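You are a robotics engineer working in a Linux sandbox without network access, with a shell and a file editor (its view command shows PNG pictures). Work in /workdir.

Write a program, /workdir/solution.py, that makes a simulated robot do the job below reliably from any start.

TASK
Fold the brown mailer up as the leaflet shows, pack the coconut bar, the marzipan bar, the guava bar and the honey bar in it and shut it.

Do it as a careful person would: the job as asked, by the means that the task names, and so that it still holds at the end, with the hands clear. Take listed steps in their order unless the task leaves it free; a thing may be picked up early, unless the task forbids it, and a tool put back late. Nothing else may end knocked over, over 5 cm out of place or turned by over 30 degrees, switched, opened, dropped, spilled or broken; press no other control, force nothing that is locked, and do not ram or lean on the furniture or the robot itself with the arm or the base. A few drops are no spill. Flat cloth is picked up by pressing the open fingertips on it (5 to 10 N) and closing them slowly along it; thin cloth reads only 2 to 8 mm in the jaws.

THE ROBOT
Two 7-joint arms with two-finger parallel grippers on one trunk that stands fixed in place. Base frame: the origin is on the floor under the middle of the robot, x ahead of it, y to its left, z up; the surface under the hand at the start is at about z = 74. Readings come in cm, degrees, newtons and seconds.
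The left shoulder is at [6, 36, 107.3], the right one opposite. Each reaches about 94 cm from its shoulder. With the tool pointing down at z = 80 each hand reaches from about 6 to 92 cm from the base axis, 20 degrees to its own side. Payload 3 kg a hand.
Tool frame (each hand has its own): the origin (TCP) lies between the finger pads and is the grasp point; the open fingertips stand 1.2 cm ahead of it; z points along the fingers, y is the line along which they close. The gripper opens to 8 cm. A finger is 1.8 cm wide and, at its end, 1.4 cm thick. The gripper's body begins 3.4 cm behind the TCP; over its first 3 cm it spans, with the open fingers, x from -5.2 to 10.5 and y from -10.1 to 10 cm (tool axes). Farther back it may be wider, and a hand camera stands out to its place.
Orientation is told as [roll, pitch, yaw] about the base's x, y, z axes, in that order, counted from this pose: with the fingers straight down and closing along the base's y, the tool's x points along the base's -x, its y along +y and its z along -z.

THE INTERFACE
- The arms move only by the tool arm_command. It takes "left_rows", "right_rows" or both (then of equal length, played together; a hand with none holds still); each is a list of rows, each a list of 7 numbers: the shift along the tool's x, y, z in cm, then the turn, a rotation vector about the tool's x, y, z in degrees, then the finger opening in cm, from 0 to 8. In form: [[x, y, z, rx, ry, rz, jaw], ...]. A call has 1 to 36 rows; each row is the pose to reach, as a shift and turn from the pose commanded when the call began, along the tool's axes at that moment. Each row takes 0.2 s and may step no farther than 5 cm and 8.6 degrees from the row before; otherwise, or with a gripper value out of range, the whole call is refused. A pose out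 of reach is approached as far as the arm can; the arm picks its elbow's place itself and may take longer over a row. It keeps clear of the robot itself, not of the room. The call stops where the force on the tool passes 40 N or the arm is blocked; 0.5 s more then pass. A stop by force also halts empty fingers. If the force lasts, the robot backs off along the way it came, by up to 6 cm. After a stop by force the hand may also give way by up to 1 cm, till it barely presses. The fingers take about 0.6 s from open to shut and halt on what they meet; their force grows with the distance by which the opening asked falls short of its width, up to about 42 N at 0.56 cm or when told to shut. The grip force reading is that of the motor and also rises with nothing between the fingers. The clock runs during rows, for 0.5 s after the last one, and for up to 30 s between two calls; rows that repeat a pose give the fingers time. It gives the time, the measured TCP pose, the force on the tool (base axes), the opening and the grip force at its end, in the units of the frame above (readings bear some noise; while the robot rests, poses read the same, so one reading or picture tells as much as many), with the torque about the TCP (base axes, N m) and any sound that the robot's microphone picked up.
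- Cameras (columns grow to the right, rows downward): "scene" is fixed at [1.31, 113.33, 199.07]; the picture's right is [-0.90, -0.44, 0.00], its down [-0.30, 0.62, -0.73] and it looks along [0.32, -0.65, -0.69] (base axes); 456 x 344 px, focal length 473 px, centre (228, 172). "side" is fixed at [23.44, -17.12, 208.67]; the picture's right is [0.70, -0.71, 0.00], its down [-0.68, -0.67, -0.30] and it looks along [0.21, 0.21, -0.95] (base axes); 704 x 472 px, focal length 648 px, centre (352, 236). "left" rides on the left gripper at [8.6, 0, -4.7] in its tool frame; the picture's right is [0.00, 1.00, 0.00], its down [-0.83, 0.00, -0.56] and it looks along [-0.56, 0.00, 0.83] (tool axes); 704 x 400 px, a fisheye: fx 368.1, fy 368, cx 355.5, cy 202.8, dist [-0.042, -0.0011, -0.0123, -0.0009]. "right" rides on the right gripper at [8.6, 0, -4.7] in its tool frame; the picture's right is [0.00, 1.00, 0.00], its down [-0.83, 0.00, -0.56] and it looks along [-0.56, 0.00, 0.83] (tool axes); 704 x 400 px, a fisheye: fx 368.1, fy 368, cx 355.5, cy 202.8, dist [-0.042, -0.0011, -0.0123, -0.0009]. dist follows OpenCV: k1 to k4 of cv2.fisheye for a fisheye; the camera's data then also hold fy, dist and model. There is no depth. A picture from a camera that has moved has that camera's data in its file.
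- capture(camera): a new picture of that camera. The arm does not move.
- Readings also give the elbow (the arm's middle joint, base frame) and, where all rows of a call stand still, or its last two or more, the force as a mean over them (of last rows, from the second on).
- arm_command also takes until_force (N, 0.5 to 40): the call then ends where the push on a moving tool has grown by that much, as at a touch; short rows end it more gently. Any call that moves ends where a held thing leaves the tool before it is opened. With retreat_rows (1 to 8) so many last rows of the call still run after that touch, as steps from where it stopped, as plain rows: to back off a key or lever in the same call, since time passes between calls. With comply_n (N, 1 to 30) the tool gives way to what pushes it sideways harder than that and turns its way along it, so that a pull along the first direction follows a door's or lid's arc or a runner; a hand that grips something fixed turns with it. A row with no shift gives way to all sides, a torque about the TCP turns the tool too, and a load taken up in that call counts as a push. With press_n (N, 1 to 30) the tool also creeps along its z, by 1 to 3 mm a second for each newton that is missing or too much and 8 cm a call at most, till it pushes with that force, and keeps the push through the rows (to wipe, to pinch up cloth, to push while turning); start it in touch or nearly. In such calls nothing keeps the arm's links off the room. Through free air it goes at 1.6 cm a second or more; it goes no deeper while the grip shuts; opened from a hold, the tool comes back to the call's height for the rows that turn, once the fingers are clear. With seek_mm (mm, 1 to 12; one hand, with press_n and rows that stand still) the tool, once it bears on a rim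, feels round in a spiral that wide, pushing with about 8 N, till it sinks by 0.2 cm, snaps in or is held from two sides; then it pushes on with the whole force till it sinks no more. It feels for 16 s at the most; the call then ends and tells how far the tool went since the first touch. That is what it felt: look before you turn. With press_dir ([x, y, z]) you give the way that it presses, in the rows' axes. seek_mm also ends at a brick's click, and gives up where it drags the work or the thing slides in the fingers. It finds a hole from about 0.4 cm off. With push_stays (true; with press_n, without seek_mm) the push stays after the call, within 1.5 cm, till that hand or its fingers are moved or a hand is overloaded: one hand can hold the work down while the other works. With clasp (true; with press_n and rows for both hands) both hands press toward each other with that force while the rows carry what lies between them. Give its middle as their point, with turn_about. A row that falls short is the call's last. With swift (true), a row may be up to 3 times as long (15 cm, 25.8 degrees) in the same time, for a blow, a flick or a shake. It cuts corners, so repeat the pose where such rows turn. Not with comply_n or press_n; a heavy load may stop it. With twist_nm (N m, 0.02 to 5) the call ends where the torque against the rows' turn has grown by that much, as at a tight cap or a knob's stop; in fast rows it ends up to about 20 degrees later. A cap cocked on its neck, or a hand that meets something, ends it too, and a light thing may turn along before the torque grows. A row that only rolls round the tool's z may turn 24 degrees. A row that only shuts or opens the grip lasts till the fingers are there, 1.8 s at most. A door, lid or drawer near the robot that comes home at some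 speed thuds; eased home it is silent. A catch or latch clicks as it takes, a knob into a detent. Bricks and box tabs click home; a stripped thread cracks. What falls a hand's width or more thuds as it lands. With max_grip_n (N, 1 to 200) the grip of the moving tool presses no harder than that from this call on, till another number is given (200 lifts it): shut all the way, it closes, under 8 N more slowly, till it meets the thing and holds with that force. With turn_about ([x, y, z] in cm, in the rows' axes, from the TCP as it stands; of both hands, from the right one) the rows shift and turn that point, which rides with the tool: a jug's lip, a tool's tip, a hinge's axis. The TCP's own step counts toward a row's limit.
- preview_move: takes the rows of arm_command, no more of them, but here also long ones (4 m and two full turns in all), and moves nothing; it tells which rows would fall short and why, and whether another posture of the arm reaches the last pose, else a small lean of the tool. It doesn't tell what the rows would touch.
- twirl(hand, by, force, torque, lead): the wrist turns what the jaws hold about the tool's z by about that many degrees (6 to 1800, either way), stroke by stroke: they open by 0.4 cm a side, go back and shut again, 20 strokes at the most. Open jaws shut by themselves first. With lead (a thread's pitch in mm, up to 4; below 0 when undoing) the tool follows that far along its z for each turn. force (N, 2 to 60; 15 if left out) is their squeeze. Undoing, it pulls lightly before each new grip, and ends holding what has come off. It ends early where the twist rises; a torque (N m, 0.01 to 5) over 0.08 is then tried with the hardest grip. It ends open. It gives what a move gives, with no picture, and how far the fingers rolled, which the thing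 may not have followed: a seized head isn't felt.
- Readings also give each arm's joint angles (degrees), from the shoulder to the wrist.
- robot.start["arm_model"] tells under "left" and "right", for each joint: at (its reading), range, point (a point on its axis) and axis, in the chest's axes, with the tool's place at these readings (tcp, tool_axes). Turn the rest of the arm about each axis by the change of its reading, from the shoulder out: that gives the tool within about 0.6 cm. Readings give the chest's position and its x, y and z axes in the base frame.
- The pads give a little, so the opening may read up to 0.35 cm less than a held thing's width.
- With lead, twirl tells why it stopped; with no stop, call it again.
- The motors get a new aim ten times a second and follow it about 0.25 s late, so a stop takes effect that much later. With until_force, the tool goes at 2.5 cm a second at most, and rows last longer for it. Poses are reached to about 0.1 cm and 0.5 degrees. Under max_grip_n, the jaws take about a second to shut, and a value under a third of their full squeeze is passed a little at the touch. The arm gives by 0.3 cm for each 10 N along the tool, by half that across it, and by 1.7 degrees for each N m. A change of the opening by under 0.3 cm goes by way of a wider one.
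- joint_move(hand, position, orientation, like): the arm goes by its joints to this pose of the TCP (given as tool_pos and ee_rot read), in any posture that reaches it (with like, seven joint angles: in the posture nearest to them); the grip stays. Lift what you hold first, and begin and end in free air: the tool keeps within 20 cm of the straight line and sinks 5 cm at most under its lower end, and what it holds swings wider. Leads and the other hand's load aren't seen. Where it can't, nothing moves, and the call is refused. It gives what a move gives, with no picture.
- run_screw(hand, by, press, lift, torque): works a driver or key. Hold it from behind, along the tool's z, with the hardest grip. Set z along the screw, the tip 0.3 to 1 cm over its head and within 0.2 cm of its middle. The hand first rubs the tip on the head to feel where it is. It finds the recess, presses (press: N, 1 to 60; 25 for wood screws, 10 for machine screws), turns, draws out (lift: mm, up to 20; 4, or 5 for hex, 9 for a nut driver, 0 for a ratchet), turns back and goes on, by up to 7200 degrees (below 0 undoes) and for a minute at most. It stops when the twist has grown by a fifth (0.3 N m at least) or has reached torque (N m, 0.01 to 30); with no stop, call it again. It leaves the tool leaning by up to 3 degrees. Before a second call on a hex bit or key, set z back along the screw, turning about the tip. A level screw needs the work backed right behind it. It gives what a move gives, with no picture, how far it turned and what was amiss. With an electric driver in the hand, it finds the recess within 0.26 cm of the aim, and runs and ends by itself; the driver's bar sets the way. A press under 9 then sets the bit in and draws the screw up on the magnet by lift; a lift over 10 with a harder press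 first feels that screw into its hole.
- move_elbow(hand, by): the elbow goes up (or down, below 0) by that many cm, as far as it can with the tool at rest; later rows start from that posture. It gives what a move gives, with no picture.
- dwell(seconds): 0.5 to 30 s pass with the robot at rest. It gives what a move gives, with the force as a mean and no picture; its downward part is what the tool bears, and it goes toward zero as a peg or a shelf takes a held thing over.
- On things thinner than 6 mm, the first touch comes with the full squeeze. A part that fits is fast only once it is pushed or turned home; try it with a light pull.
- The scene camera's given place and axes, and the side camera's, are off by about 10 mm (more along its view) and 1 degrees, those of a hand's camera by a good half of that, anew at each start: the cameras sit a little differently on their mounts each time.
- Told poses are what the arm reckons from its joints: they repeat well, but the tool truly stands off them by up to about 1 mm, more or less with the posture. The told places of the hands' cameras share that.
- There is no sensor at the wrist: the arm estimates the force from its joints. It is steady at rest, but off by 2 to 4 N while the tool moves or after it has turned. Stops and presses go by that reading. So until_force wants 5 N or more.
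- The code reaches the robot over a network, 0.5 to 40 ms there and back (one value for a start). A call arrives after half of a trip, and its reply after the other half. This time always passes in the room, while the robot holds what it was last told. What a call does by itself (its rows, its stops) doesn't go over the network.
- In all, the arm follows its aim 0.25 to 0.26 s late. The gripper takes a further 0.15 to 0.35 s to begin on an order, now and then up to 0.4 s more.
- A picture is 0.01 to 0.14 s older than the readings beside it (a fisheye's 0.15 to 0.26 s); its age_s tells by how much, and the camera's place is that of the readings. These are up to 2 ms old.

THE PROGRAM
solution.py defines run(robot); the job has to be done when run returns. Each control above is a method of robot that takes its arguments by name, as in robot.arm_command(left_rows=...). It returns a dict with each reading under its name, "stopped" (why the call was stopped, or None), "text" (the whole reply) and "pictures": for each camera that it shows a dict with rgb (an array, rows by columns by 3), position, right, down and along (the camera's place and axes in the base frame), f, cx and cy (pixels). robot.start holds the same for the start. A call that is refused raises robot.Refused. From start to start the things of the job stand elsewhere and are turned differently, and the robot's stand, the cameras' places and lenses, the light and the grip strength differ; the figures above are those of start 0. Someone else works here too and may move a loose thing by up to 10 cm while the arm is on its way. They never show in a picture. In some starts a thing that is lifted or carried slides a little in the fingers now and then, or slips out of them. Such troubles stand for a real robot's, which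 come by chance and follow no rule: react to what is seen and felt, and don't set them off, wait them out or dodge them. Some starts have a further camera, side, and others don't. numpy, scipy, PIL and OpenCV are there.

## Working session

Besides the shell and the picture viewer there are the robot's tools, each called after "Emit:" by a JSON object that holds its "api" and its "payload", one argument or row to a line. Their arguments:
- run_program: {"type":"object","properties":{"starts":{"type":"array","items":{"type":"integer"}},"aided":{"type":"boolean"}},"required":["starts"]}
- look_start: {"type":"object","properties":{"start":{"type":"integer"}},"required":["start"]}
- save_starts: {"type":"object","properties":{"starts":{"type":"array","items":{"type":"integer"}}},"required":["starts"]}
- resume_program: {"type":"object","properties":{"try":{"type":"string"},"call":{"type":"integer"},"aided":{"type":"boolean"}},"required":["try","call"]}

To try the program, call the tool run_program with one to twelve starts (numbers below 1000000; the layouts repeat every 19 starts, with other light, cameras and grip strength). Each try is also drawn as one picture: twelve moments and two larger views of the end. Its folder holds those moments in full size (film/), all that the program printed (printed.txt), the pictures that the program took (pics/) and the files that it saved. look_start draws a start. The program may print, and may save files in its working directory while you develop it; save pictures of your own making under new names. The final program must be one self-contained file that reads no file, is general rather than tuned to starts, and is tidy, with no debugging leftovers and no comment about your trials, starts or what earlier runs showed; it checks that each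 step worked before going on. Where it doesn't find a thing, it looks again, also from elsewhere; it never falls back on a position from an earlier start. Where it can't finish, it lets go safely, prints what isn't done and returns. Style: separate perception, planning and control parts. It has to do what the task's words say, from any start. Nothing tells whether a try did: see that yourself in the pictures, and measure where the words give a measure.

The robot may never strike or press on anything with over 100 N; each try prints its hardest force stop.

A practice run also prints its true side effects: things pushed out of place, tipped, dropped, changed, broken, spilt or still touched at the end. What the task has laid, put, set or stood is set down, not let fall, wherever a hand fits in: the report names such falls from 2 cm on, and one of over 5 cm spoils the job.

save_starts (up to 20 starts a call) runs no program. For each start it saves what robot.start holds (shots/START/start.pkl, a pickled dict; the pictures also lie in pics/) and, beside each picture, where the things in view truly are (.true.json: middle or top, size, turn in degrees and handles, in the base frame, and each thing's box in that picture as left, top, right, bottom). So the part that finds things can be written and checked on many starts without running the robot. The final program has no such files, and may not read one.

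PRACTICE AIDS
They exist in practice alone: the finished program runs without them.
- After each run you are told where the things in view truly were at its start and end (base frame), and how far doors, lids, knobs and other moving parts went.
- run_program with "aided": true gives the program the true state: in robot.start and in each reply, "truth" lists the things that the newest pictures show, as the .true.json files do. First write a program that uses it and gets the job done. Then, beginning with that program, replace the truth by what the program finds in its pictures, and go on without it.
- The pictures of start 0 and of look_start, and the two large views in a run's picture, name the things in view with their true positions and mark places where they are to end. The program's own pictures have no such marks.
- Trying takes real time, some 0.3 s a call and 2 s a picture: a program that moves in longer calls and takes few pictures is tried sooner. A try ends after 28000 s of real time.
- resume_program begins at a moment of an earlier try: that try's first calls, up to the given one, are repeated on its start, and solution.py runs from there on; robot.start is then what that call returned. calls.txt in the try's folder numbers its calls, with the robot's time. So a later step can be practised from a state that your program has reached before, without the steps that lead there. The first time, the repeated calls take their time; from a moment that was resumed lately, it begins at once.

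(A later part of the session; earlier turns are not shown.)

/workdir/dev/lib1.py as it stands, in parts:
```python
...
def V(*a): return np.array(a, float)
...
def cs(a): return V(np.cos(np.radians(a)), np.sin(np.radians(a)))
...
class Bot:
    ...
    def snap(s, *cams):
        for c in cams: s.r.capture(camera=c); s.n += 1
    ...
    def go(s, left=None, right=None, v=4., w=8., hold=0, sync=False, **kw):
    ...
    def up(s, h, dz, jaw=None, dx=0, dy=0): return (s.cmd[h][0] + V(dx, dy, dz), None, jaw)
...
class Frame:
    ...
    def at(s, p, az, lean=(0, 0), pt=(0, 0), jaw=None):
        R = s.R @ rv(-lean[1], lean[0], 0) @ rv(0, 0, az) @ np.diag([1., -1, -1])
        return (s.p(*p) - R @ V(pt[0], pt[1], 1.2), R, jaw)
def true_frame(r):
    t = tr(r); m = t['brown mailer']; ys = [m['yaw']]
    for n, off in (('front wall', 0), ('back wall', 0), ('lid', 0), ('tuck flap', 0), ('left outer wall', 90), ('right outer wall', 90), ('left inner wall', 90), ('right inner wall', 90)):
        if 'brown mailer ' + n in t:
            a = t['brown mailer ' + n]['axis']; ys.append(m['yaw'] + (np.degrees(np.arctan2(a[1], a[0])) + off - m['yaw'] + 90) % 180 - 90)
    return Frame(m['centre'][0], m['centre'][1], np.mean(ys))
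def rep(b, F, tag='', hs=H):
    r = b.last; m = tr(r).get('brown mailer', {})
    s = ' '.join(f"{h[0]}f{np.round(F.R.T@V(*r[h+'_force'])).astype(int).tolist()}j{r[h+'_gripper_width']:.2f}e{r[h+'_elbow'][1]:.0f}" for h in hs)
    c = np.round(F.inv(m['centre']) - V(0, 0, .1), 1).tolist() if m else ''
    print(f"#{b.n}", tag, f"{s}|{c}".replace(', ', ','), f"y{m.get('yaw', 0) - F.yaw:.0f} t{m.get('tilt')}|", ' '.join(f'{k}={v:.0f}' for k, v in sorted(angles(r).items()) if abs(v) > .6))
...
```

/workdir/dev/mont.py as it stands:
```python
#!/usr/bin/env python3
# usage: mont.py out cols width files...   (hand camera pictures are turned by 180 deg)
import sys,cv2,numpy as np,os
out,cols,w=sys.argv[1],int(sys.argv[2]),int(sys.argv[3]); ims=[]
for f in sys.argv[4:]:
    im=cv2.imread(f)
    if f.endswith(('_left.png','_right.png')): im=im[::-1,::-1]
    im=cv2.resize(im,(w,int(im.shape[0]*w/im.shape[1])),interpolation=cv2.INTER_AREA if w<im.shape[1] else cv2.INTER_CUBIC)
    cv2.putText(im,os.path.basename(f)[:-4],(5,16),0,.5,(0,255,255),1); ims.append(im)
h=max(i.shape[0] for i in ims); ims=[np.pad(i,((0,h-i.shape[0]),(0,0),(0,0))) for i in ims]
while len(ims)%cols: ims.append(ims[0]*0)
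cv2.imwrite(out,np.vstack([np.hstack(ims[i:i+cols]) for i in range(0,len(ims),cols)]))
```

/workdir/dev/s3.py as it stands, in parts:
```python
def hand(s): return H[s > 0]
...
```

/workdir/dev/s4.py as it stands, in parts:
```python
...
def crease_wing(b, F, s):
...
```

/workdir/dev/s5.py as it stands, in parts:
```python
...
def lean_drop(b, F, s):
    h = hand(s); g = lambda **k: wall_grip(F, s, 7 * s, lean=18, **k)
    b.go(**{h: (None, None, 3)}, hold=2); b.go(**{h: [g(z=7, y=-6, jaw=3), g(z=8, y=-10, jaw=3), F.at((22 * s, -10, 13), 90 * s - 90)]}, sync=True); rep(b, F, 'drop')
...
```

```bash
cd /workdir && cat dev/s3.py dev/s4.py dev/s5.py dev/m.py
```

```text
def hand(s): return H[s > 0]
def take_wall(b, F, s):
    h = hand(s); g = lambda **k: wall_grip(F, s, 7.3 * s, **k)
    b.go(**{h: [F.at((20 * s, -10, 12), 90 * s - 90, jaw=8), g(z=7, y=-7.5, jaw=8)]}, sync=True)
    b.go(**{h: g(y=-7.5, jaw=8)}, v=1.5, hold=1)
    b.go(**{h: [g(y=-7.5, jaw=3.5), g()]}, v=.5, hold=5); rep(b, F, 'grip')
def take_upright(b, F, s):
    h = hand(s); g = lambda **k: wall_grip(F, s, 7.3 * s, **k)
    b.go(**{h: [F.at((18 * s, -8, 11), 90 * s - 90, jaw=3), g(z=7, jaw=3)]}, sync=True)
    b.go(**{h: g(jaw=3)}, v=1.5, hold=1)
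    b.go(**{h: g()}, hold=3); rep(b, F, 'grip')
def drop_wall(b, F, s):
    h = hand(s); g = lambda **k: wall_grip(F, s, 7.3 * s, **k)
    b.go(**{h: g(jaw=3)}, hold=2); b.go(**{h: [g(z=7, y=-6, jaw=3), F.at((18 * s, -9, 11), 90 * s - 90)]}, v=2.5, sync=True); rep(b, F, 'let go')
def ears(b, F, s):
    h = hand(s); az = 90 * s - 90
    def spot(e, front, half, r=3.2, z=2.8):
        u = cs(e); n = cs(e - 90); p = r * u + (.15 + np.abs(n) @ half) * n
        return V(s * (9.5 + p[0]), p[1] - 5.15 if front > 0 else 6.5 - p[1], z)
    A = lambda p, t: F.at(p, az, (s * t, 0), (0, -4.7 * s), 8)
    hf = V(.87, .7); up = V(0, 0, 3.5)
    b.go(**{h: [A(spot(-25, 1, hf) + 2 * up, 20), A(spot(-25, 1, hf), 20)]}, sync=True)
    b.go(**{h: [A(spot(e, 1, hf), 20) for e in range(0, 166, 15)]}, v=1, hold=1); rep(b, F, 'fe')
    b.go(**{h: [A(spot(e, 1, hf), 20) for e in (135, 105, 75)] + [A(V(s * 13.5, -2.5, 6.5), 25), A(V(s * 13.5, 8.8, 6.5), 33), A(V(s * 13.3, 8.8, 3), 33)]}, v=2); rep(b, F, 'behind')
    b.go(**{h: [A(spot(e, -1, hf, 3.4, 3), 33) for e in range(0, 76, 15)]}, v=1, hold=1); rep(b, F, 'be1')
    B = lambda p: F.at(p, -90, (0, -30), (0, 4.7 * s), 8); hf = V(.7, .8)
    b.go(**{h: [A(V(s * 17, 4.5, 3.5), 30), A(V(s * 20, 2, 8), 15), B(V(s * 18, 3, 6)), B(V(s * 15.5, 6, 2.8))]}, v=2.5, sync=True); rep(b, F, 'beside')
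    b.go(**{h: [B(spot(e, -1, hf)) for e in range(45, 166, 15)]}, v=1, hold=1); rep(b, F, 'be2')
    b.go(**{h: [B(spot(e, -1, hf)) for e in (135, 105, 75)] + [B(V(s * 14, 2.5, 7)), F.at((s * 22, 0, 10), -90, jaw=0)]}, v=2, sync=True); rep(b, F, 'ears')
def preraise(b, F, s):
    h, o = hand(s), hand(-s); g = lambda **k: wall_grip(F, -s, -7.3 * s, **k)
    def P(x, z, t=35): return F.at((s * x, 0, z), 90 * s - 90, (s * t, 0), (-.9, 0), 0)
    def flap(a):
        t = np.interp(a, [30, 70], [35, 25])
        return P(*(V(9.85, .15) + 10.4 * cs(a) + .15 * cs(a - 90) - 2 * cs(90 - t)), t)
    b.go(**{o: [g(dz=.5), g(dz=8.5, pitch=36)], h: [P(24, 9, 20), P(22.5, 4.2)]}, v=2, w=7); rep(b, F, 'lifted')
    b.go(**{h: P(18.9, 4.2)}, v=1.5); rep(b, F, 'under')
    b.go(**{o: g(dz=.6), h: flap(33)}, v=1, w=5); b.go(**{o: g(dz=-.2)}, v=.25); rep(b, F, 'down')
    b.go(**{h: [flap(a) for a in (42, 51, 60, 70)]}, v=1); rep(b, F, 'raised')
    b.go(**{h: [flap(55), flap(42), P(21, 7, 25), P(22, 11, 5)]}, v=2.5, sync=True); rep(b, F, 'off')
def vpress(b, F, s):
    h = hand(s); P = lambda y, z: F.at((s * 9.9, y, z), 45 * s - 90, (s * 12, 0), (0, 0), 0)
    def on(a, d):
        u, w = 3.3, 4.05 - d; c, n = cs(90 - a)
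        return P(5.15 - (u * c - w * n) - 1.3, .15 + u * n + w * c)
    b.go(**{h: [F.at((s * 16, -2, 11), 45 * s - 90), P(2.9, 7)]}, sync=True); b.snap(h)
    b.go(**{h: on(60, .3)}, v=.5); rep(b, F, 'touch')
    b.go(**{h: [on(a, .3) for a in (70, 80, 91)]}, v=.4, hold=1); rep(b, F, 'erect')
    b.go(**{h: P(0, 3.2)}, v=.3, hold=1); rep(b, F, 'seated'); b.snap(h)
def roll(b, F, s):
    h = hand(s)
    def P(x, z, jaw=8, pad=False): return F.at((s * x, -1, z), -90, (0, -5), (0, s * (jaw / 2 + (0 if pad else 1.4))), jaw)
    flap = lambda a: P(*(V(9.85, -.85) + 10.4 * cs(a) + .15 * cs(a - 90)), 0)
    b.go(**{h: [P(21.5, 11, 0), P(21.2, 1.2, 0)]}, sync=True); rep(b, F, 'beside')
    b.go(**{h: [flap(a) for a in (12, 18, 27, 35, 45, 55, 65, 75, 85, 93)]}, v=1); rep(b, F, 93)
    def over(a):
        x, z = V(9.5, 5.1) + 4.3 * cs(a) + .15 * cs(a - 90)
        return P(x, z, 9.3 - x)
    b.go(**{h: [over(a) for a in (105, 120, 135, 150, 165, 178)]}, v=.5, hold=1); rep(b, F, 178)
    for j, z in ((3.6, 4.25), (3.2, 3.3), (2.6, 2.5), (2.2, 2.45), (1.8, 2.45), (1.45, 2.5), (1.1, 2.5), (.8, 2.5)):
        b.go(**{h: P(9.53 - j / 2 if j < 1.2 else 10.1 - j, z, j, True)}, v=.3, hold=2); rep(b, F, j)
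    b.go(**{h: P(8.95, 2.5, 1.15, True)}, hold=2); b.go(**{h: P(8.95, .1, 1.15, True)}, v=.25, hold=1); rep(b, F, 'pressed')
    b.go(**{h: (None, None, 3)}, hold=2); b.go(**{h: [b.up(h, 7), F.at((s * 22, -5, 12), -90)]}, sync=True); rep(b, F, 'open')
def pack(b, F, bars):
    for k, (c, yaw) in enumerate(bars):
        if c is None: continue
        s = -1 if c[1] > F.o[1] else 1; h = hand(s); col = -1 if k < 2 else 1; back = k % 2 == 0
        G = Frame(c[0], c[1], (yaw + 180) % 180 - 180)
        off = -.7 if back else 0; lean = (0, -8 if back else 0); z = .72 if back else .5
        P = lambda z, j: G.at((0, off, z), -90, lean, jaw=j)
        Q = lambda y, z, j=0: F.at((3.3 * col, y + off, z + .3), -90, lean, jaw=j)
        b.go(**{h: [F.at((s * 20, -4, 20), -90, jaw=8), P(21, 8), P(5, 8)]}, sync=True)
        t = tr(b.last)[('coconut', 'marzipan', 'guava', 'honey')[k] + ' bar']; print(t['centre']); G = Frame(*t['centre'][:2], (t['yaw'] + 180) % 180 - 180)
        b.go(**{h: [P(5, 8), P(z, 8)]}, v=2, hold=1); b.go(**{h: P(z, 0)}, hold=2); rep(b, F, 'bar')
        y = 1.1 if back else -2.6
        b.go(**{h: [P(21, 0), F.at((s * 18, -4, 20), -90), Q(y - 2 * back, 9), Q(y - 2 * back, 3)]}, sync=True)
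        b.go(**{h: [Q(y, z + .15)] + ([] if back else [Q(-1.25, z + .15)])}, v=.6); y = y if back else -1.25
        b.go(**{h: Q(y, z)}, hold=1); rep(b, F, 'set')
        b.go(**{h: Q(y, z, 6.5)}, hold=3); b.go(**{h: [Q(y, 2.5, 6.5), Q(y - 2 * back, 3, 6.5)]}, v=1.5)
        if k == 1:
            N = lambda x, z: F.at((x, .4, z), -90, (0, -9), (0, 1.4), 0)
            b.go(**{h: [N(-1, 3.3)]}, hold=3); b.go(**{h: [N(.5, 3.3), N(.5, 1.15), N(-1.45, 1.15), N(0, 1.15), N(0, 3.3)]}, v=.8); rep(b, F, 'nudged')
        b.go(**{h: F.at((3.3 * col, -2, 10), -90, (0, -8))}, hold=2); b.snap(h)
        print({n: (np.round(F.inv(t['centre']), 1).tolist(), t['yaw']) for n, t in tr(b.last).items() if n.endswith('bar')})
        if k % 2: b.go(**{h: F.at((s * 24, -5, 14), -90)})

def crease_tuck(b, F):
    P = lambda y, z, x=5.5: F.at((x, y, z), 0, (25, 0), (.9, -4), 8)
    arc = lambda a: P(*(V(3.4, 14.6) + 3.5 * cs(90 + a) + .15 * cs(a)))
    b.go(right=[F.at((24, -2, 22), 0, jaw=8), P(7, 21.5), P(7, 18.2)], sync=True)
    for A in ([0, 15, 30, 45], [60, 75, 90, 108]):
        b.go(right=[arc(a) for a in A], v=.7, hold=1); rep(b, F, A[-1])
    b.snap('right'); b.go(right=[arc(70), arc(30), P(5, 20), P(8, 20, 20)], v=2); rep(b, F, 'tuck')
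def crease_wing(b, F, s):
    h = hand(s); P = lambda x, y, j, z=10.5: F.at((s * x, y, z), 90 * s - 90, (55 * s, 0), (0, s * (j / 2 + .7)), j)
    def arc(e, j):
        n = cs(e - 90); p = 3 * cs(e) + (.15 + np.abs(n) @ V(.52, .7)) * n
        return P(8.7 + p[0], 5.15 - p[1], j)
    b.go(**{h: [P(20, 7.5, 0, 14), P(12.2, 7.5, 0)]}, sync=True); rep(b, F, 'behind')
    b.go(**{h: [arc(e, 0) for e in range(0, 61, 15)] + [arc(60, j) for j in np.linspace(1, 5, 5)]}, v=.8, hold=1); rep(b, F, 60)
    b.go(**{h: [arc(e, 5) for e in range(75, 136, 15)] + [P(6.5, 3, 2.6), P(6.5, 4.3, 0)]}, v=.6, hold=3); rep(b, F, 'pinch'); b.snap(h)
    b.go(**{h: P(6.5, .2, 8)}, hold=4); b.go(**{h: [P(13, .2, 8, 13)]}); rep(b, F, 'wing'); b.snap(h)
def shut(b, F):
    W = lambda z: F.at((10.1, -3.8, z), 0, (12, 0), (0, -4.7), 8)
    b.go(right=[F.at((20, -5, 14), 0), W(9), W(6)], sync=True); b.go(right=W(4.45), v=.3, hold=1); rep(b, F, 'held')
    b.go(left=(None, None, 3), hold=2); b.go(left=[wall_grip(F, -1, -7.3, z=7, y=-6, jaw=3), F.at((-20, -8, 13), -180)], sync=True); crease_wing(b, F, -1)
    def lid(a, out=0, x=-6.8):
        e = V(5.15, 5.03) + 4.5 * cs(90 + a) + (.15 + out) * cs(a)
        return F.at((x, *e), -180, (-np.interp(a, [40, 65], [52, 33]), 0), (.9, -1.4), 0)
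    b.go(left=[lid(0, 2.5, -14), lid(0, 2.5)], sync=True)
    for A in ([0, 10, 20, 30], [40, 50, 60, 70]):
        b.go(left=[lid(a) for a in A], v=.5, w=4); rep(b, F, A[-1])
    b.snap('left', 'right')
    T = lambda y, z=5.5: F.at((5.5, y, z), -90, (0, -15), (-.9, 4.7), 8)
    b.go(right=[W(7), F.at((20, -10, 9), -45), T(-11)], sync=True); rep(b, F, 'front'); b.snap('right')
    def both(t):
        r = abs(9.72 + 4.3 * np.exp(1j * np.radians(t))); o = np.degrees(np.angle(9.72 + 4.3 * np.exp(1j * np.radians(t))))
        pol = np.degrees(np.arccos(1.4 / r))
        return lid(pol - o), T(5.15 - r * cs(pol)[1] + .1)
    for A in ([45, 55, 65, 75], [85, 95, 105]):
        b.go(left=[both(t)[0] for t in A], right=[both(t)[1] for t in A], v=.5); rep(b, F, A[-1])
    b.snap('left', 'right')
    b.go(left=[lid(a) for a in (65, 73)], v=.2); rep(b, F, 'in')
    b.go(left=[lid(a) for a in (80, 90)], right=[T(-6), T(-9)], v=.3); rep(b, F, 90)
    b.go(left=lid(90, -.4), v=.2, hold=2); rep(b, F, 'pressed'); b.snap('left', 'right')
    b.go(left=lid(90, 8)); rep(b, F, 'free'); b.last = b.r.dwell(seconds=5); rep(b, F, 'free'); b.snap('left', 'right')
def lean_grip(b, F, s):
    h = hand(s); g = lambda **k: wall_grip(F, s, 7 * s, lean=18, **k)
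    b.go(**{h: [F.at((22 * s, -9, 12), 90 * s - 90, (18 * s, 0), jaw=3), g(z=7, y=-9), g(z=7, y=-5.4, jaw=3), g(z=1.9, y=-5.4, jaw=3)]}, sync=True); b.go(**{h: g(z=1.9)}, hold=3); b.go(**{h: g(z=1.7)}, v=.2); rep(b, F, 'grip')
def lean_drop(b, F, s):
    h = hand(s); g = lambda **k: wall_grip(F, s, 7 * s, lean=18, **k)
    b.go(**{h: (None, None, 3)}, hold=2); b.go(**{h: [g(z=7, y=-6, jaw=3), g(z=8, y=-10, jaw=3), F.at((22 * s, -10, 13), 90 * s - 90)]}, sync=True); rep(b, F, 'drop')
def overfold_tuck(b, F):
    P = lambda y, z, j: F.at((0, y, z), 0, (0, 0), (0, j / 2), j)
    def arc(a):
        y, z = V(5.2, 14.7) + (4.3 * cs(90 + a) + V(1.0, .1) if a <= 90 else 3.3 * cs(90 + a) + .15 * cs(a))
        return P(y, z, max(5.5 - y, 3.6 if a <= 90 else 0))
    b.go(right=[F.at((20, -4, 22), 0), P(3.5, 21, 3.6)], sync=True)
    for A in ([40, 55, 70, 90], [110, 130, 150, 170]):
        b.go(right=[arc(a) for a in A], v=.6, hold=1); rep(b, F, A[-1])
    b.go(right=P(5.1, 11.6, 0), hold=3); rep(b, F, 'pinch')
    b.go(right=[arc(150), arc(130), arc(110), P(1.9, 17, 3.6)], v=.7); rep(b, F, 'set'); b.snap('right')
def roof(F, L, T, g=3.4, d=0):
    h = g / (np.tan(np.radians(min(L, 89.9))) + np.tan(np.radians(180 - L - T)))
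    y, z = V(5.25, 5.03) + (9.87 - h / cs(min(L, 89.9))[0]) * cs(90 + L) + (.15 - d) * cs(L)
    return F.at((0, y, z), 0, (0, 0), (0, -g / 2), g)
def close_roof(b, F):
    T = lambda L: np.interp(L, [0, 20, 45, 65, 80, 90], [112, 105, 97, 97, 92, 90])
    for A in ([0], [8, 15], [22, 30], [38, 45], [52, 60], [64], [68], [72], [80], [86], [90]):
        b.go(right=[roof(F, a, T(a)) for a in A], v=.5, hold=1); rep(b, F, A[-1])
        if A[-1] in (30, 64, 72): b.snap('left')
    for d in (.3, .6):
        b.go(right=roof(F, 90, 90, d=d), v=.2, hold=1); rep(b, F, d)
    b.go(right=b.up('right', 8)); rep(b, F, 'free'); b.last = b.r.dwell(seconds=8); rep(b, F, 'free'); b.snap('left', 'right')
def main(robot):
    b = Bot(robot); F = true_frame(b.last)
    lean_grip(b, F, 1); lean_drop(b, F, -1); crease_wing(b, F, -1); b.go(left=F.at((-22, -2, 14), -180, (-40, 0))); lean_drop(b, F, 1); F = true_frame(b.last)
    overfold_tuck(b, F); F = true_frame(b.last); close_roof(b, F)
```

```bash
cd /workdir && ls runs | tail -8; ls runs/034_start0 runs/034_start0/pics runs/034_start0/film; cat runs/034_start0/log.txt | sed -E 's/ (l|r)(be|fe|i|o|t)=(89|90)//g'; cat runs/033_start0/log.txt | sed -E 's/ (l|r)(be|fe|i|o|t)=(89|90)//g'; ls v | tail -30
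```

```text
027_start0
028_start0
029_start0
030_start0
031_start0
032_start0
033_start0
034_start0
runs/034_start0:
calls.txt
film
film.png
log.txt
pics
printed.txt
solution.py

runs/034_start0/film:
00_387s.png
01_387s.png
02_408s.png
03_408s.png
04_408s.png
05_431s.png
06_431s.png
07_456s.png
08_456s.png
09_456s.png
10_461s.png
11_461s.png

runs/034_start0/pics:
261_left.json
261_left.png
264_left.json
264_left.png
272_left.json
272_left.png
273_right.json
273_right.png
#3 grip lf[-3,-4,22]j0.26e25 rf[-2,-2,12]j0.26e-29|[0.0,0.0,-0.0] y-0 t0| F=90
#5 drop lf[-1,-2,2]j2.97e35 rf[-1,-1,10]j0.26e-29|[0.0,0.0,-0.0] y-0 t0| B=84 F=90 L=-7 rw=137
#6 behind lf[-13,0,10]j0.00e30 rf[5,-4,12]j0.26e-29|[0.3,0.0,-0.0] y-0 t0| B=84 F=90
#7 60 lf[-2,-2,1]j5.04e30 rf[4,-4,14]j0.26e-29|[0.0,0.0,0.1] y-0 t0| F=90 lw=32
#8 pinch lf[-15,4,5]j2.18e29 rf[8,-4,11]j0.26e-30|[0.6,0.3,0.1] y-2 t0| F=90 L=5 lw=54
#11 wing lf[-2,-1,-1]j7.99e31 rf[2,2,1]j0.26e-29|[0.2,0.1,0.1] y-0 t0| F=90 lw=35
#15 drop lf[0,-1,1]j7.99e34 rf[0,2,-1]j2.97e-32|[-0.2,0.4,-0.0] y4 t0| lw=35 rw=96
#17 90 lf[-1,0,1]j7.99e34 rf[2,1,7]j3.56e-28|[0.0,0.0,-0.0] y0 t0| B=85 F=89 L=6 T=44 lw=35 rw=96
  !! 18 ['stopped in row 5 (right hand): the force on the tool passed its limit at 45 N (the readings are from after the stop); the commanded pose is now the measured one']
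[-0.9, 0.5, 1.3] [1.1, 0.0, 4.6] {'T': 43.8, 'L': 2.5, 'rw': 95.6, 'lw': 34.9, 'B': 84.9, 'lt': 89.8, 'rt': 89.6, 'lbe': 89.4, 'rbe': 89.4, 'F': 88.7}
HALT
#4 grip lf[-2,-4,21]j0.29e25 rf[0,-2,2]j6.49e-34|[-0.0,0.1,-0.0] y0 t0| B=86 F=90
#6 45 lf[-3,-8,20]j0.29e25 rf[5,8,6]j7.90e-29|[0.1,-0.2,0.2] y-2 t1| F=90 L=13 T=34
#7 108 lf[-5,-9,21]j0.29e26 rf[4,7,16]j7.85e-28|[0.2,-0.2,-0.0] y-2 t0| F=90 L=14 T=89
#9 tuck lf[-3,-5,23]j0.29e25 rf[-1,2,1]j7.81e-33|[0.1,-0.1,-0.0] y-2 t0| B=86 F=90 L=1
#10 behind lf[-1,-5,21]j0.29e25 rf[0,0,1]j0.00e-27|[0.1,0.0,-0.0] y-1 t0| F=90
#11 60 lf[-1,-2,20]j0.26e25 rf[3,0,2]j4.99e-26|[0.1,0.1,-0.0] y-1 t0| F=90 rw=58
#12 pinch lf[-4,-6,24]j0.26e25 rf[2,4,1]j0.53e-25|[0.1,0.1,-0.0] y-1 t0| F=90 L=1 rw=172
#15 wing lf[-2,-4,21]j0.26e25 rf[-1,1,1]j8.01e-28|[0.1,0.1,-0.0] y-1 t0| B=89 F=90 rw=93
#18 held lf[-3,-4,22]j0.26e25 rf[1,-5,17]j7.92e-25|[-0.0,0.1,-0.0] y-1 t0| B=89 F=90
#21 behind lf[-2,-1,1]j0.00e28 rf[2,-2,14]j7.96e-25|[-0.0,0.2,-0.0] y-1 t0| F=84 rw=93
#22 60 lf[-2,-1,0]j4.97e28 rf[1,0,13]j7.99e-25|[-0.6,-1.2,-0.0] y8 t0| F=84 L=3 lw=3 rw=93
#23 pinch lf[-7,-2,5]j0.00e27 rf[5,-1,15]j7.99e-25|[0.3,0.4,-0.0] y-1 t0| L=20 T=40 lw=28 rfe=91 ro=91
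#26 wing lf[0,-1,1]j7.94e30 rf[3,1,14]j8.01e-25|[-0.7,-2.1,-0.0] y13 t0| F=84 L=13 T=40 lw=12 rw=93
#29 30 lf[-3,-1,2]j0.00e26 rf[1,1,13]j8.01e-25|[-0.9,-3.1,0.1] y19 t0| B=92 F=84 L=25 T=40 lw=16 rw=93
#30 70 lf[-2,0,4]j0.00e24 rf[1,1,14]j8.01e-25|[-1.0,-4.4,0.1] y25 t0| B=92 F=84 L=32 lw=12 rw=93
#33 front lf[-1,-2,2]j0.00e24 rf[-1,-2,3]j8.01e-20|[-0.3,-5.9,-0.0] y34 t0| B=92 F=84 L=15 T=40 lw=12 rw=93
#35 75 lf[-1,-1,1]j0.00e24 rf[0,-2,2]j8.01e-21|[-0.4,-5.5,-0.0] y36 t0| B=92 F=84 L=14 T=40 lw=12 rw=93
#36 105 lf[0,-3,1]j0.00e25 rf[0,-2,2]j8.01e-21|[-0.4,-5.4,-0.0] y36 t0| B=92 F=84 L=14 T=40 lw=12 rw=93
#39 in lf[-1,-1,1]j0.00e24 rf[0,-2,2]j8.01e-21|[-0.4,-5.4,-0.0] y36 t0| B=92 F=84 L=16 T=40 lw=12 rw=93
#40 90 lf[-1,-1,2]j0.00e23 rf[2,0,2]j8.01e-21|[0.3,-6.2,-0.0] y35 t0| B=92 F=84 L=15 lw=12 rw=93
#41 pressed lf[0,-1,1]j0.00e23 rf[1,0,2]j8.01e-21|[0.3,-6.3,-0.0] y35 t0| B=92 F=84 L=16 lw=12 rw=93
#44 free lf[0,-2,0]j0.00e27 rf[1,-1,2]j8.01e-21|[0.3,-6.3,-0.0] y35 t0| B=92 F=84 L=14 T=40 lw=12 rw=93
#44 free lf[-1,-1,-1]j0.00e27 rf[2,-1,3]j8.01e-21|[0.3,-6.3,-0.0] y35 t0| B=92 F=84 L=14 T=40 lw=12 rw=93
a.png
b.png
```

View /workdir/start0/pics/000_side.png

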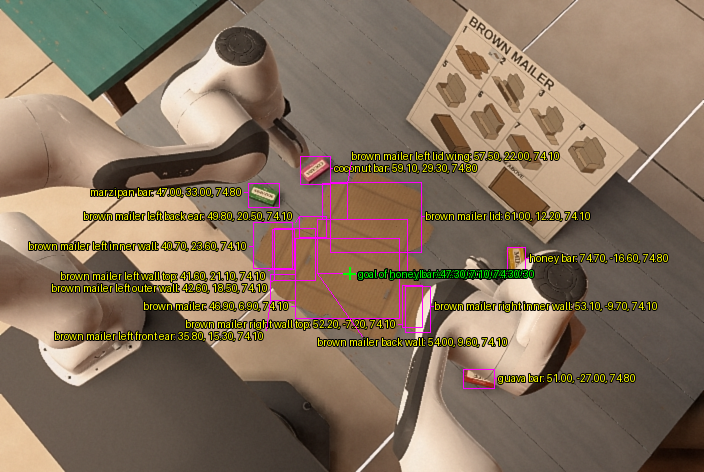

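```bash
cd /workdir && python dev/mont.py v/a.png 2 640 runs/034_start0/film/00_387s.png runs/034_start0/film/11_461s.png runs/034_start0/pics/272_left.png runs/034_start0/pics/273_right.png; ls runs/003_start0/pics
```

```text
000_left.json
000_left.png
000_right.json
000_right.png
000_scene.json
000_scene.png
000_side.json
000_side.png
002_left.json
002_left.png
004_left.json
004_left.png
007_left.json
007_left.png
011_left.json
011_left.png
013_left.json
013_left.png
016_left.json
016_left.png
018_left.json
018_left.png
```

View /workdir/v/a.png

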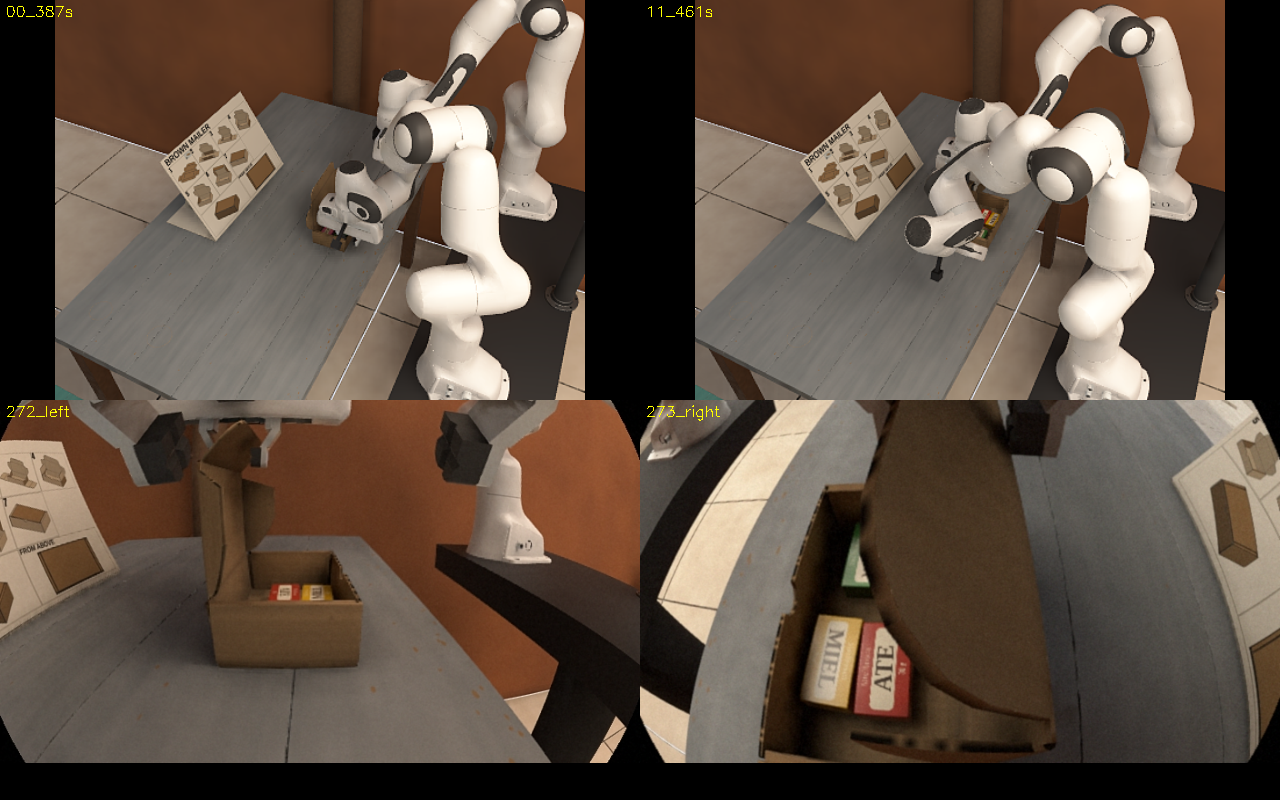

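```bash
cd /workdir && cat > dev/s6.py <<'EOF'
def mid_path(F, s):
    az = 90 * s - 90
    return [F.at((s * 18, -14, 12), az, (0, -10), jaw=3.5), F.at((4 * s, -10, 6.3), az, (0, -18), jaw=3.5), F.at((4 * s, -5.6, 6.3), az, (0, -18), jaw=3.5), F.at((4 * s, -5.3, 3.5), az, (0, -12), jaw=3.5), F.at((4 * s, -5.22, 1.2), az, (0, -4), jaw=3.5)]
def mid_grip(b, F, s):
    h = hand(s); p = mid_path(F, s)
    b.go(**{h: p[:3]}, sync=True); b.go(**{h: p[2:]}, v=1.5); b.go(**{h: (None, None, 0)}, hold=3); b.go(**{h: b.up(h, -.3)}, v=.2); rep(b, F, 'grip')
def mid_drop(b, F, s):
    h = hand(s); p = mid_path(F, s)
    b.go(**{h: (None, None, 3.5)}, hold=2); b.go(**{h: p[-2::-1]}, v=2.5, sync=True); rep(b, F, 'drop')
def close_lid(b, F, x=-2):
    u = lambda a: cs(90 + a)
    def hinge(L): return V(np.interp(L, [10, 35], [5.3, 5.6]), 5.03)
    def tuck(L, T, phi=0, j=8):
        outer = L + T < 90; d = 3.5 if outer else 2.1
        y, z = hinge(L) + 9.72 * u(L) + d * u(L + T) + .15 * cs(L + T)
        return F.at((x, y, z), -180, (0, -phi), (0, -j / 2 - 1.4 * outer), j)
    def lid(L, j, c=5.3, phi=11, d=0):
        y, z = hinge(L) + c * u(L) + (.15 - d) * cs(L)
        return F.at((x, y, z), -180, (0, -phi), (0, j / 2), j)
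    back = lambda y, z, X=0: F.at((X, y, z), 90, (0, 30), (-.9, 0), 8)
    b.go(right=[F.at((28, 0, 14), 0, jaw=8), back(12, 8, 26)])
    p = tuck(0, 40); b.go(left=[F.at((-20, 0, 23), -180, jaw=8), (p[0] + F.R @ V(0, 2.5, 4), p[1]), (p[0] + F.R @ V(0, 2.5, 0), p[1])], sync=True); rep(b, F, 'behind')
    b.go(left=[tuck(*a) for a in ((0, 40), (3, 52), (7, 65), (12, 78), (20, 88))], v=.6, hold=1); rep(b, F, 20)
    b.go(right=[back(9, 4.2, 16), back(8, 4.2)], sync=True); b.go(right=back(5.7, 4.2), v=.5); rep(b, F, 'backed')
    for A in ([(28, 95, 2), (36, 101, 4)], [(46, 107, 7), (56, 110, 10)], [(62, 110, 11, 7), (68, 108, 11, 6)], [(74, 106, 11, 4.7)]):
        b.go(left=[tuck(*a) for a in A], v=.5, hold=1); rep(b, F, A[-1][:2])
    b.snap('left')
    b.go(left=[lid(75, 5.7), lid(77, 7)], v=.2, hold=2); rep(b, F, 'handed')
    b.go(right=[back(9, 6), back(12, 10, 24)])
    for L, d in ((83, 0), (90, 0), (90, .3)):
        b.go(left=lid(L, 7, d=d), v=.2, hold=1); rep(b, F, L)
    b.go(left=b.up('left', 8)); rep(b, F, 'free'); b.last = b.r.dwell(seconds=8); rep(b, F, 'free'); b.snap('left')
EOF
cat > dev/m.py <<'EOF'
def main(robot):
    b = Bot(robot); F = true_frame(b.last)
    mid_grip(b, F, 1); lean_drop(b, F, -1); crease_wing(b, F, -1); b.go(left=F.at((-22, -2, 14), -180, (-40, 0))); mid_drop(b, F, 1); b.snap('left'); F = true_frame(b.last)
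    close_lid(b, F)
EOF
cat dev/lib1.py dev/s2.py dev/s3.py dev/s4.py dev/s5.py dev/s6.py dev/m.py > solution.py; cat dev/last.sh
```

```text
cd /workdir; n=$(ls runs | tail -1 | cut -d_ -f1); for d in runs/${n}_*; do echo $d; cat $d/log.txt; grep -A12 Traceback $d/printed.txt; ls $d/pics | grep png | grep -v ^000 | tr '\n' ' '; echo; done; date
```

Emit:
{"api": "resume_program", "payload": {
  "try": "033_start0",
  "call": 192,
  "aided": true
}}

```text
start 0: the program ran to its end; ended at 498 s after 35 calls; force stops 0; side effects: none; picture: runs/035_start0/film.png
truly, at the start (base frame, cm): brown mailer middle [46.9, 6.9, 74.1], turned -70.0 degrees; coconut bar middle [59.1, 29.3, 74.8], turned 174.0 degrees; brown mailer inside top [47.3, 7.1, 74.3], turned -70.0 degrees; marzipan bar middle [47.0, 33.0, 74.8], turned 114.0 degrees; guava bar middle [51.0, -27.0, 74.8], turned 122.0 degrees; honey bar middle [74.7, -16.6, 74.8], turned -131.0 degrees; brown mailer left back ear middle [49.8, 20.5, 74.1], turned to 0.0 degrees (shut 90.0, open 0.0); brown mailer left lid wing middle [57.5, 22.0, 74.1], turned to 0.0 degrees (shut 90.0, open 0.0); brown mailer left inner wall middle [40.7, 23.6, 74.1], turned to 0.0 degrees (shut 90.0, open 0.0); brown mailer left wall top middle [41.6, 21.1, 74.1], turned to 0.0 degrees (shut 90.0, open 0.0); brown mailer left outer wall middle [42.6, 18.5, 74.1], turned to -0.0 degrees (shut 90.0, open 0.0); brown mailer right inner wall middle [53.1, -9.7, 74.1], turned to 0.0 degrees (shut 90.0, open 0.0); brown mailer right wall top middle [52.2, -7.2, 74.1], turned to 0.0 degrees (shut 90.0, open 0.0); brown mailer left front ear middle [35.8, 15.3, 74.1], turned to -0.0 degrees (shut 90.0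, open 0.0); brown mailer back wall middle [54.0, 9.6, 74.1], turned to -0.0 degrees (shut 90.0, open 0.0); brown mailer lid middle [61.0, 12.2, 74.1], turned to -0.0 degrees (shut 90.0, open 0.0)
truly, at the end (base frame, cm): brown mailer middle [50.2, -1.6, 74.1], turned -76.0 degrees; coconut bar middle [50.0, 4.4, 75.1], turned 102.0 degrees; brown mailer inside top [50.6, -1.5, 74.3], turned -76.0 degrees; marzipan bar middle [46.1, 3.4, 75.1], turned 102.0 degrees; guava bar middle [50.9, -4.7, 75.1], turned 104.0 degrees; honey bar middle [47.7, -5.1, 75.1], turned -76.0 degrees; brown mailer tuck flap middle [45.6, -2.8, 85.1], turned to 46.4 degrees (shut 90.0, open 0.0); brown mailer lid middle [51.3, -1.3, 82.2], turned to 49.6 degrees (shut 90.0, open 0.0); brown mailer front wall middle [44.9, -2.9, 76.6], turned to 83.8 degrees (shut 90.0, open 0.0); brown mailer left lid wing middle [48.9, 8.8, 82.5], turned to -11.2 degrees (shut 90.0, open 0.0); brown mailer left wall top middle [47.9, 7.6, 79.0], turned to 91.6 degrees (shut 90.0, open 0.0); brown mailer right lid wing middle [52.3, -10.0, 80.9], turned to 92.8 degrees (shut 90.0, open 0.0); brown mailer left front ear middle [44.8, 6.8, 76.7], turned to 89.5 degrees (shut 90.0, open 0.0); brown mailer left inner wall middle [48.0, 7.3, 76.7], turned to 87.5 degrees (shut 90.0, open 0.0); brown mailer left outer wall middle [47.8, 8.0, 76.6], turned to 89.4 degrees (shut 90.0, open 0.0); brown mailer back wall middle [55.1, -0.4, 76.6], turned to 91.3 degrees (shut 90.0, open 0.0)
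truly, parts that move: brown mailer left back ear turns from 90 (shut) to 0 (open) degrees: 0 at the start, 0 to 89.4 on the way, 89.4 at the end; brown mailer left lid wing turns from 90 (shut) to 0 (open) degrees: 0 at the start, -26.4 to 2.4 on the way, -11.2 at the end; brown mailer left inner wall turns from 90 (shut) to 0 (open) degrees: 0 at the start, 0 to 89.3 on the way, 87.5 at the end; brown mailer left wall top turns from 90 (shut) to 0 (open) degrees: 0 at the start, 0 to 91.7 on the way, 91.6 at the end; brown mailer left outer wall turns from 90 (shut) to 0 (open) degrees: -0 at the start, -0 to 89.4 on the way, 89.4 at the end; brown mailer right inner wall turns from 90 (shut) to 0 (open) degrees: 0 at the start, 0 to 89.4 on the way, 89.4 at the end; brown mailer right wall top turns from 90 (shut) to 0 (open) degrees: 0 at the start, 0 to 89.8 on the way, 89.7 at the end; brown mailer left front ear turns from 90 (shut) to 0 (open) degrees: -0 at the start, -0 to 89.5 on the way, 89.5 at the end
```

```bash
cd /workdir && sh dev/last.sh | sed -E 's/ (l|r)(be|fe|i|o|t)=(89|90)//g'
```

```text
runs/035_start0
  !! 1 ['right hand out of reach, approached as far as the arm can: row 12 (row 12: the arm would meet the other arm; short by 1.0 cm and 0.0 degrees)']
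  !! 2 ['right hand out of reach, approached as far as the arm can: row 1 (row 1: the arm would meet the other arm; short by 1.2 cm and 0.0 degrees)']
#4 grip lf[-2,-4,22]j0.26e25 rf[1,1,2]j0.00e-28|[-0.1,-0.0,-0.0] y-0 t0| B=89 F=90
#6 drop lf[0,-2,2]j2.97e34 rf[0,1,1]j0.00e-28|[-0.0,0.1,-0.0] y-0 t0| B=89 F=84 T=44 rw=93
#7 behind lf[-1,-2,0]j0.00e33 rf[1,1,0]j0.00e-28|[-0.0,0.1,-0.0] y-0 t0| F=84 T=44
#8 60 lf[-2,-1,1]j4.97e32 rf[0,1,-1]j0.00e-28|[0.9,-1.9,-0.0] y10 t0| F=84 L=2 T=44 lw=2
#9 pinch lf[-2,-1,2]j0.00e31 rf[1,0,0]j0.00e-28|[2.9,-2.8,-0.0] y11 t0| B=89 F=84 L=2 T=44 lw=2
#12 wing lf[-2,-1,0]j7.99e33 rf[1,0,0]j0.00e-28|[3.0,-3.7,-0.0] y16 t0| B=89 F=84 L=1 lw=2 rw=93
#16 drop lf[0,-1,1]j7.99e35 rf[0,2,-1]j3.50e-33|[2.5,-1.3,-0.0] y15 t0| F=84 T=43 lw=1 rw=93
#19 behind lf[0,-1,1]j7.99e29 rf[2,3,-1]j7.96e-32|[0.0,0.0,-0.0] y0 t0| B=89 T=43 lw=1 rw=93
#20 20 lf[-2,-2,10]j8.01e28 rf[1,2,0]j7.96e-32|[0.0,0.0,-0.0] y0 t0| B=90 F=84 L=20 T=87 lw=1 rw=93
  !! 21 ['right hand out of reach, approached as far as the arm can: row 6 (row 6: the arm would meet the other arm; short by 1.1 cm and 0.0 degrees)']
  !! 22 ['right hand out of reach, approached as far as the arm can: row 3 (row 3: the arm would meet the other arm; short by 0.5 cm and 0.0 degrees)']
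#22 backed lf[-2,-3,9]j8.01e28 rf[2,2,0]j7.96e-39|[0.0,0.0,-0.0] y0 t0| B=90 L=20 T=89 lw=1 rw=93
#23 (36, 101) lf[-2,-2,5]j8.01e27 rf[2,1,0]j7.96e-39|[-0.1,1.4,-0.0] y0 t0| B=90 L=41 T=81 lw=1 rw=93
#24 (56, 110) lf[-1,-2,4]j8.01e26 rf[3,0,1]j7.96e-39|[-0.0,2.1,-0.0] y-1 t0| B=90 F=84 L=58 T=74 lt=91 lw=-7 rw=93
#25 (68, 108) lf[0,1,5]j5.81e25 rf[2,2,1]j7.96e-39|[-0.0,2.8,-0.0] y-1 t0| B=91 F=84 L=65 T=73 lt=91 lw=-11 rw=93
#26 (74, 106) lf[1,0,4]j4.69e24 rf[1,3,1]j7.96e-39|[-0.1,2.3,-0.0] y0 t0| B=91 F=84 L=77 T=59 lt=92 lw=-20 rw=93
#28 handed lf[-2,1,4]j7.02e24 rf[0,2,0]j7.96e-39|[-0.2,1.7,-0.0] y0 t0| B=91 F=84 L=77 T=52 li=88 lt=92 rw=93
#30 83 lf[-2,0,4]j7.02e24 rf[0,2,-2]j7.96e-43|[-0.1,1.6,-0.0] y0 t0| B=91 F=84 L=82 T=52 li=88 lt=92 lw=-24 rw=93
#31 90 lf[-4,-2,10]j7.02e23 rf[0,2,-2]j7.96e-43|[-0.1,1.6,-0.0] y0 t0| B=91 F=84 L=84 T=38 li=88 lt=92 lw=-26 rw=93
#32 90 lf[-6,-4,16]j7.00e23 rf[0,2,-2]j7.96e-43|[-0.1,1.6,-0.0] y0 t0| B=91 F=84 L=85 T=31 li=88 lt=92 lw=-26 rw=93
#33 free lf[-1,0,3]j7.00e27 rf[1,2,-2]j7.96e-43|[-0.1,1.5,-0.0] y0 t0| B=91 F=84 L=50 T=46 li=88 lt=92 lw=-11 rw=93
#33 free lf[0,-2,2]j7.00e27 rf[2,2,-1]j7.96e-43|[-0.1,1.5,-0.0] y0 t0| B=91 F=84 L=50 T=46 li=88 lt=92 lw=-11 rw=93
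263_left.png 266_left.png 270_left.png 281_left.png 290_left.png 
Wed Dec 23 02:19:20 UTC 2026
```

```bash
cd /workdir && cat dev/kin.py; sed -n 190,200p runs/035_start0/calls.txt | cut -c1-250; python dev/mont.py v/a.png 3 456 runs/035_start0/film/0[2-7]*.png
```

```text
import sys; sys.path.insert(0,'/workdir/dev')
from lib1 import *
from builtins import print
MODEL = pickle.load(open('/workdir/shots/0/start.pkl','rb'))['arm_model']
M_ = {h: {k: np.array(v, float) for k, v in m.items()} for h, m in MODEL.items()}
def rod(u, a):
    K = np.array([[0,-u[2],u[1]],[u[2],0,-u[0]],[-u[1],u[0],0]]); return np.eye(3)+np.sin(a)*K+(1-np.cos(a))*K@K
for m in M_.values(): m['axis'] /= np.linalg.norm(m['axis'],axis=1)[:,None]
Z = V(0,0,107.31)
def fk(h, q):
    m = M_[h]; T = np.eye(3); t = np.zeros(3); pts = []; ax = []
    for a0, a, p, u in zip(m['at'], q, m['point'], m['axis']):
        pts.append(T @ p + t); ax.append(T @ u); Q = rod(u, np.radians(a - a0)); t = t + T @ (p - Q @ p); T = T @ Q
    return np.array(pts) + Z, np.array(ax), T @ m['tcp'] + t + Z, T @ m['tool_axes'].T
def ik(h, q, p, R, it=8, null=0):
    q = np.array(q, float); lo, hi = M_[h]['range'].T
    for _ in range(it):
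        P, A, t, Q = fk(h, q); E = R @ Q.T; w = V(E[2,1]-E[1,2], E[0,2]-E[2,0], E[1,0]-E[0,1])/2
        e = np.r_[(p - t) / 30, w]
        if np.abs(e).max() < 3e-4: break
        J = np.r_[np.cross(A, t - P).T / 30, A.T]
        for k in range(2):
            dq = np.degrees(J.T @ np.linalg.solve(J @ J.T + 1e-4 * np.eye(6), e))
            bad = ((q + dq < lo) & (q <= lo + .01)) | ((q + dq > hi) & (q >= hi - .01))
            if not bad.any(): break
            J[:, bad] = 0
        q = np.clip(q + dq * min(1, 20 / np.abs(dq).max()), lo, hi)
    return q, np.abs(e).max() * 30
def follow(h, q, p, R, n=12):
    _, _, p0, Q = fk(h, q); a, b = split(Q, h), split(R, h)
    for f in np.linspace(0, 1, n + 1)[1:]: q, e = ik(h, q, p0 + (p - p0) * f, join(a + (b - a) * f))
    return q, e
def spheres(h, q, side=-1, par=(9.5, 3.5, 4.5, 4.5, 6)):
    P, A, t, R = fk(h, q); S = []; off, rp, r6, r7, r5 = par
    for d in np.arange(13, 26, 3): S.append([*(t - R[:, 2] * d), r7])
    for d in (0, 4): S.append([*(P[5] + side * A[5] * d), r6])
    S.append([*((P[5] + t - R[:, 2] * 20.7) / 2), r6])
    for d, o, r in ((0, off, rp), (4, off, rp), (8, off-.5, rp), (12, off - 2, rp), (17, off * .45, 5), (22, 0, r5), (27, 0, r5), (33, 0, r5)): S.append([*(P[5] - A[4] * d + side * A[5] * o), r])
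    for d in (-6, 6): S.append([*(P[3] + A[3] * d), 6.5])
    return np.array(S)
def gap(a, b): return (np.linalg.norm(a[:, None, :3] - b[None, :, :3], axis=2) - a[:, None, 3] - b[None, :, 3]).min()
if __name__ == '__main__':
    ql=[17.8, 21.1, 21.6, 115.1, 7.4, 61.8, 36.9]; qr=[-8.4, 29.0, 36.3, 145.6, 59.2, 4.3, -128.1]
    print(fk('left',ql)[2], fk('right',qr)[2], M_['left']['axis'].round(1), M_['left']['range'])
    o=pickle.load(open('/workdir/runs/016_start0/probe.pkl','rb')); F = Frame(48, 6, -90, 88); D=[(ql,qr)]
    for x in o:
        if x[6] is not None and x[6]<30:
            q,e=follow('right',M_['right']['at'],*F.at((x[6]+.5,x[4],x[5]),x[2],x[3])[:2]); D.append((x[8],q))
    for sl in (1,-1):
        for sr in (1,-1):
            g=np.array([gap(spheres('left',a,sl),spheres('right',b,sr)) for a,b in D]); print(sl,sr,len(g),g[0].round(1),np.percentile(g,[0,10,50,90,100]).round(1))
190 419.2 s capture
191 420.7 s arm_command
192 421.6 s arm_command
193 424.8 s arm_command
194 425.5 s arm_command
195 427.4 s arm_command
196 428.3 s arm_command
197 430.4 s arm_command
198 433.3 s arm_command
199 436.4 s arm_command
200 439.8 s arm_command
```

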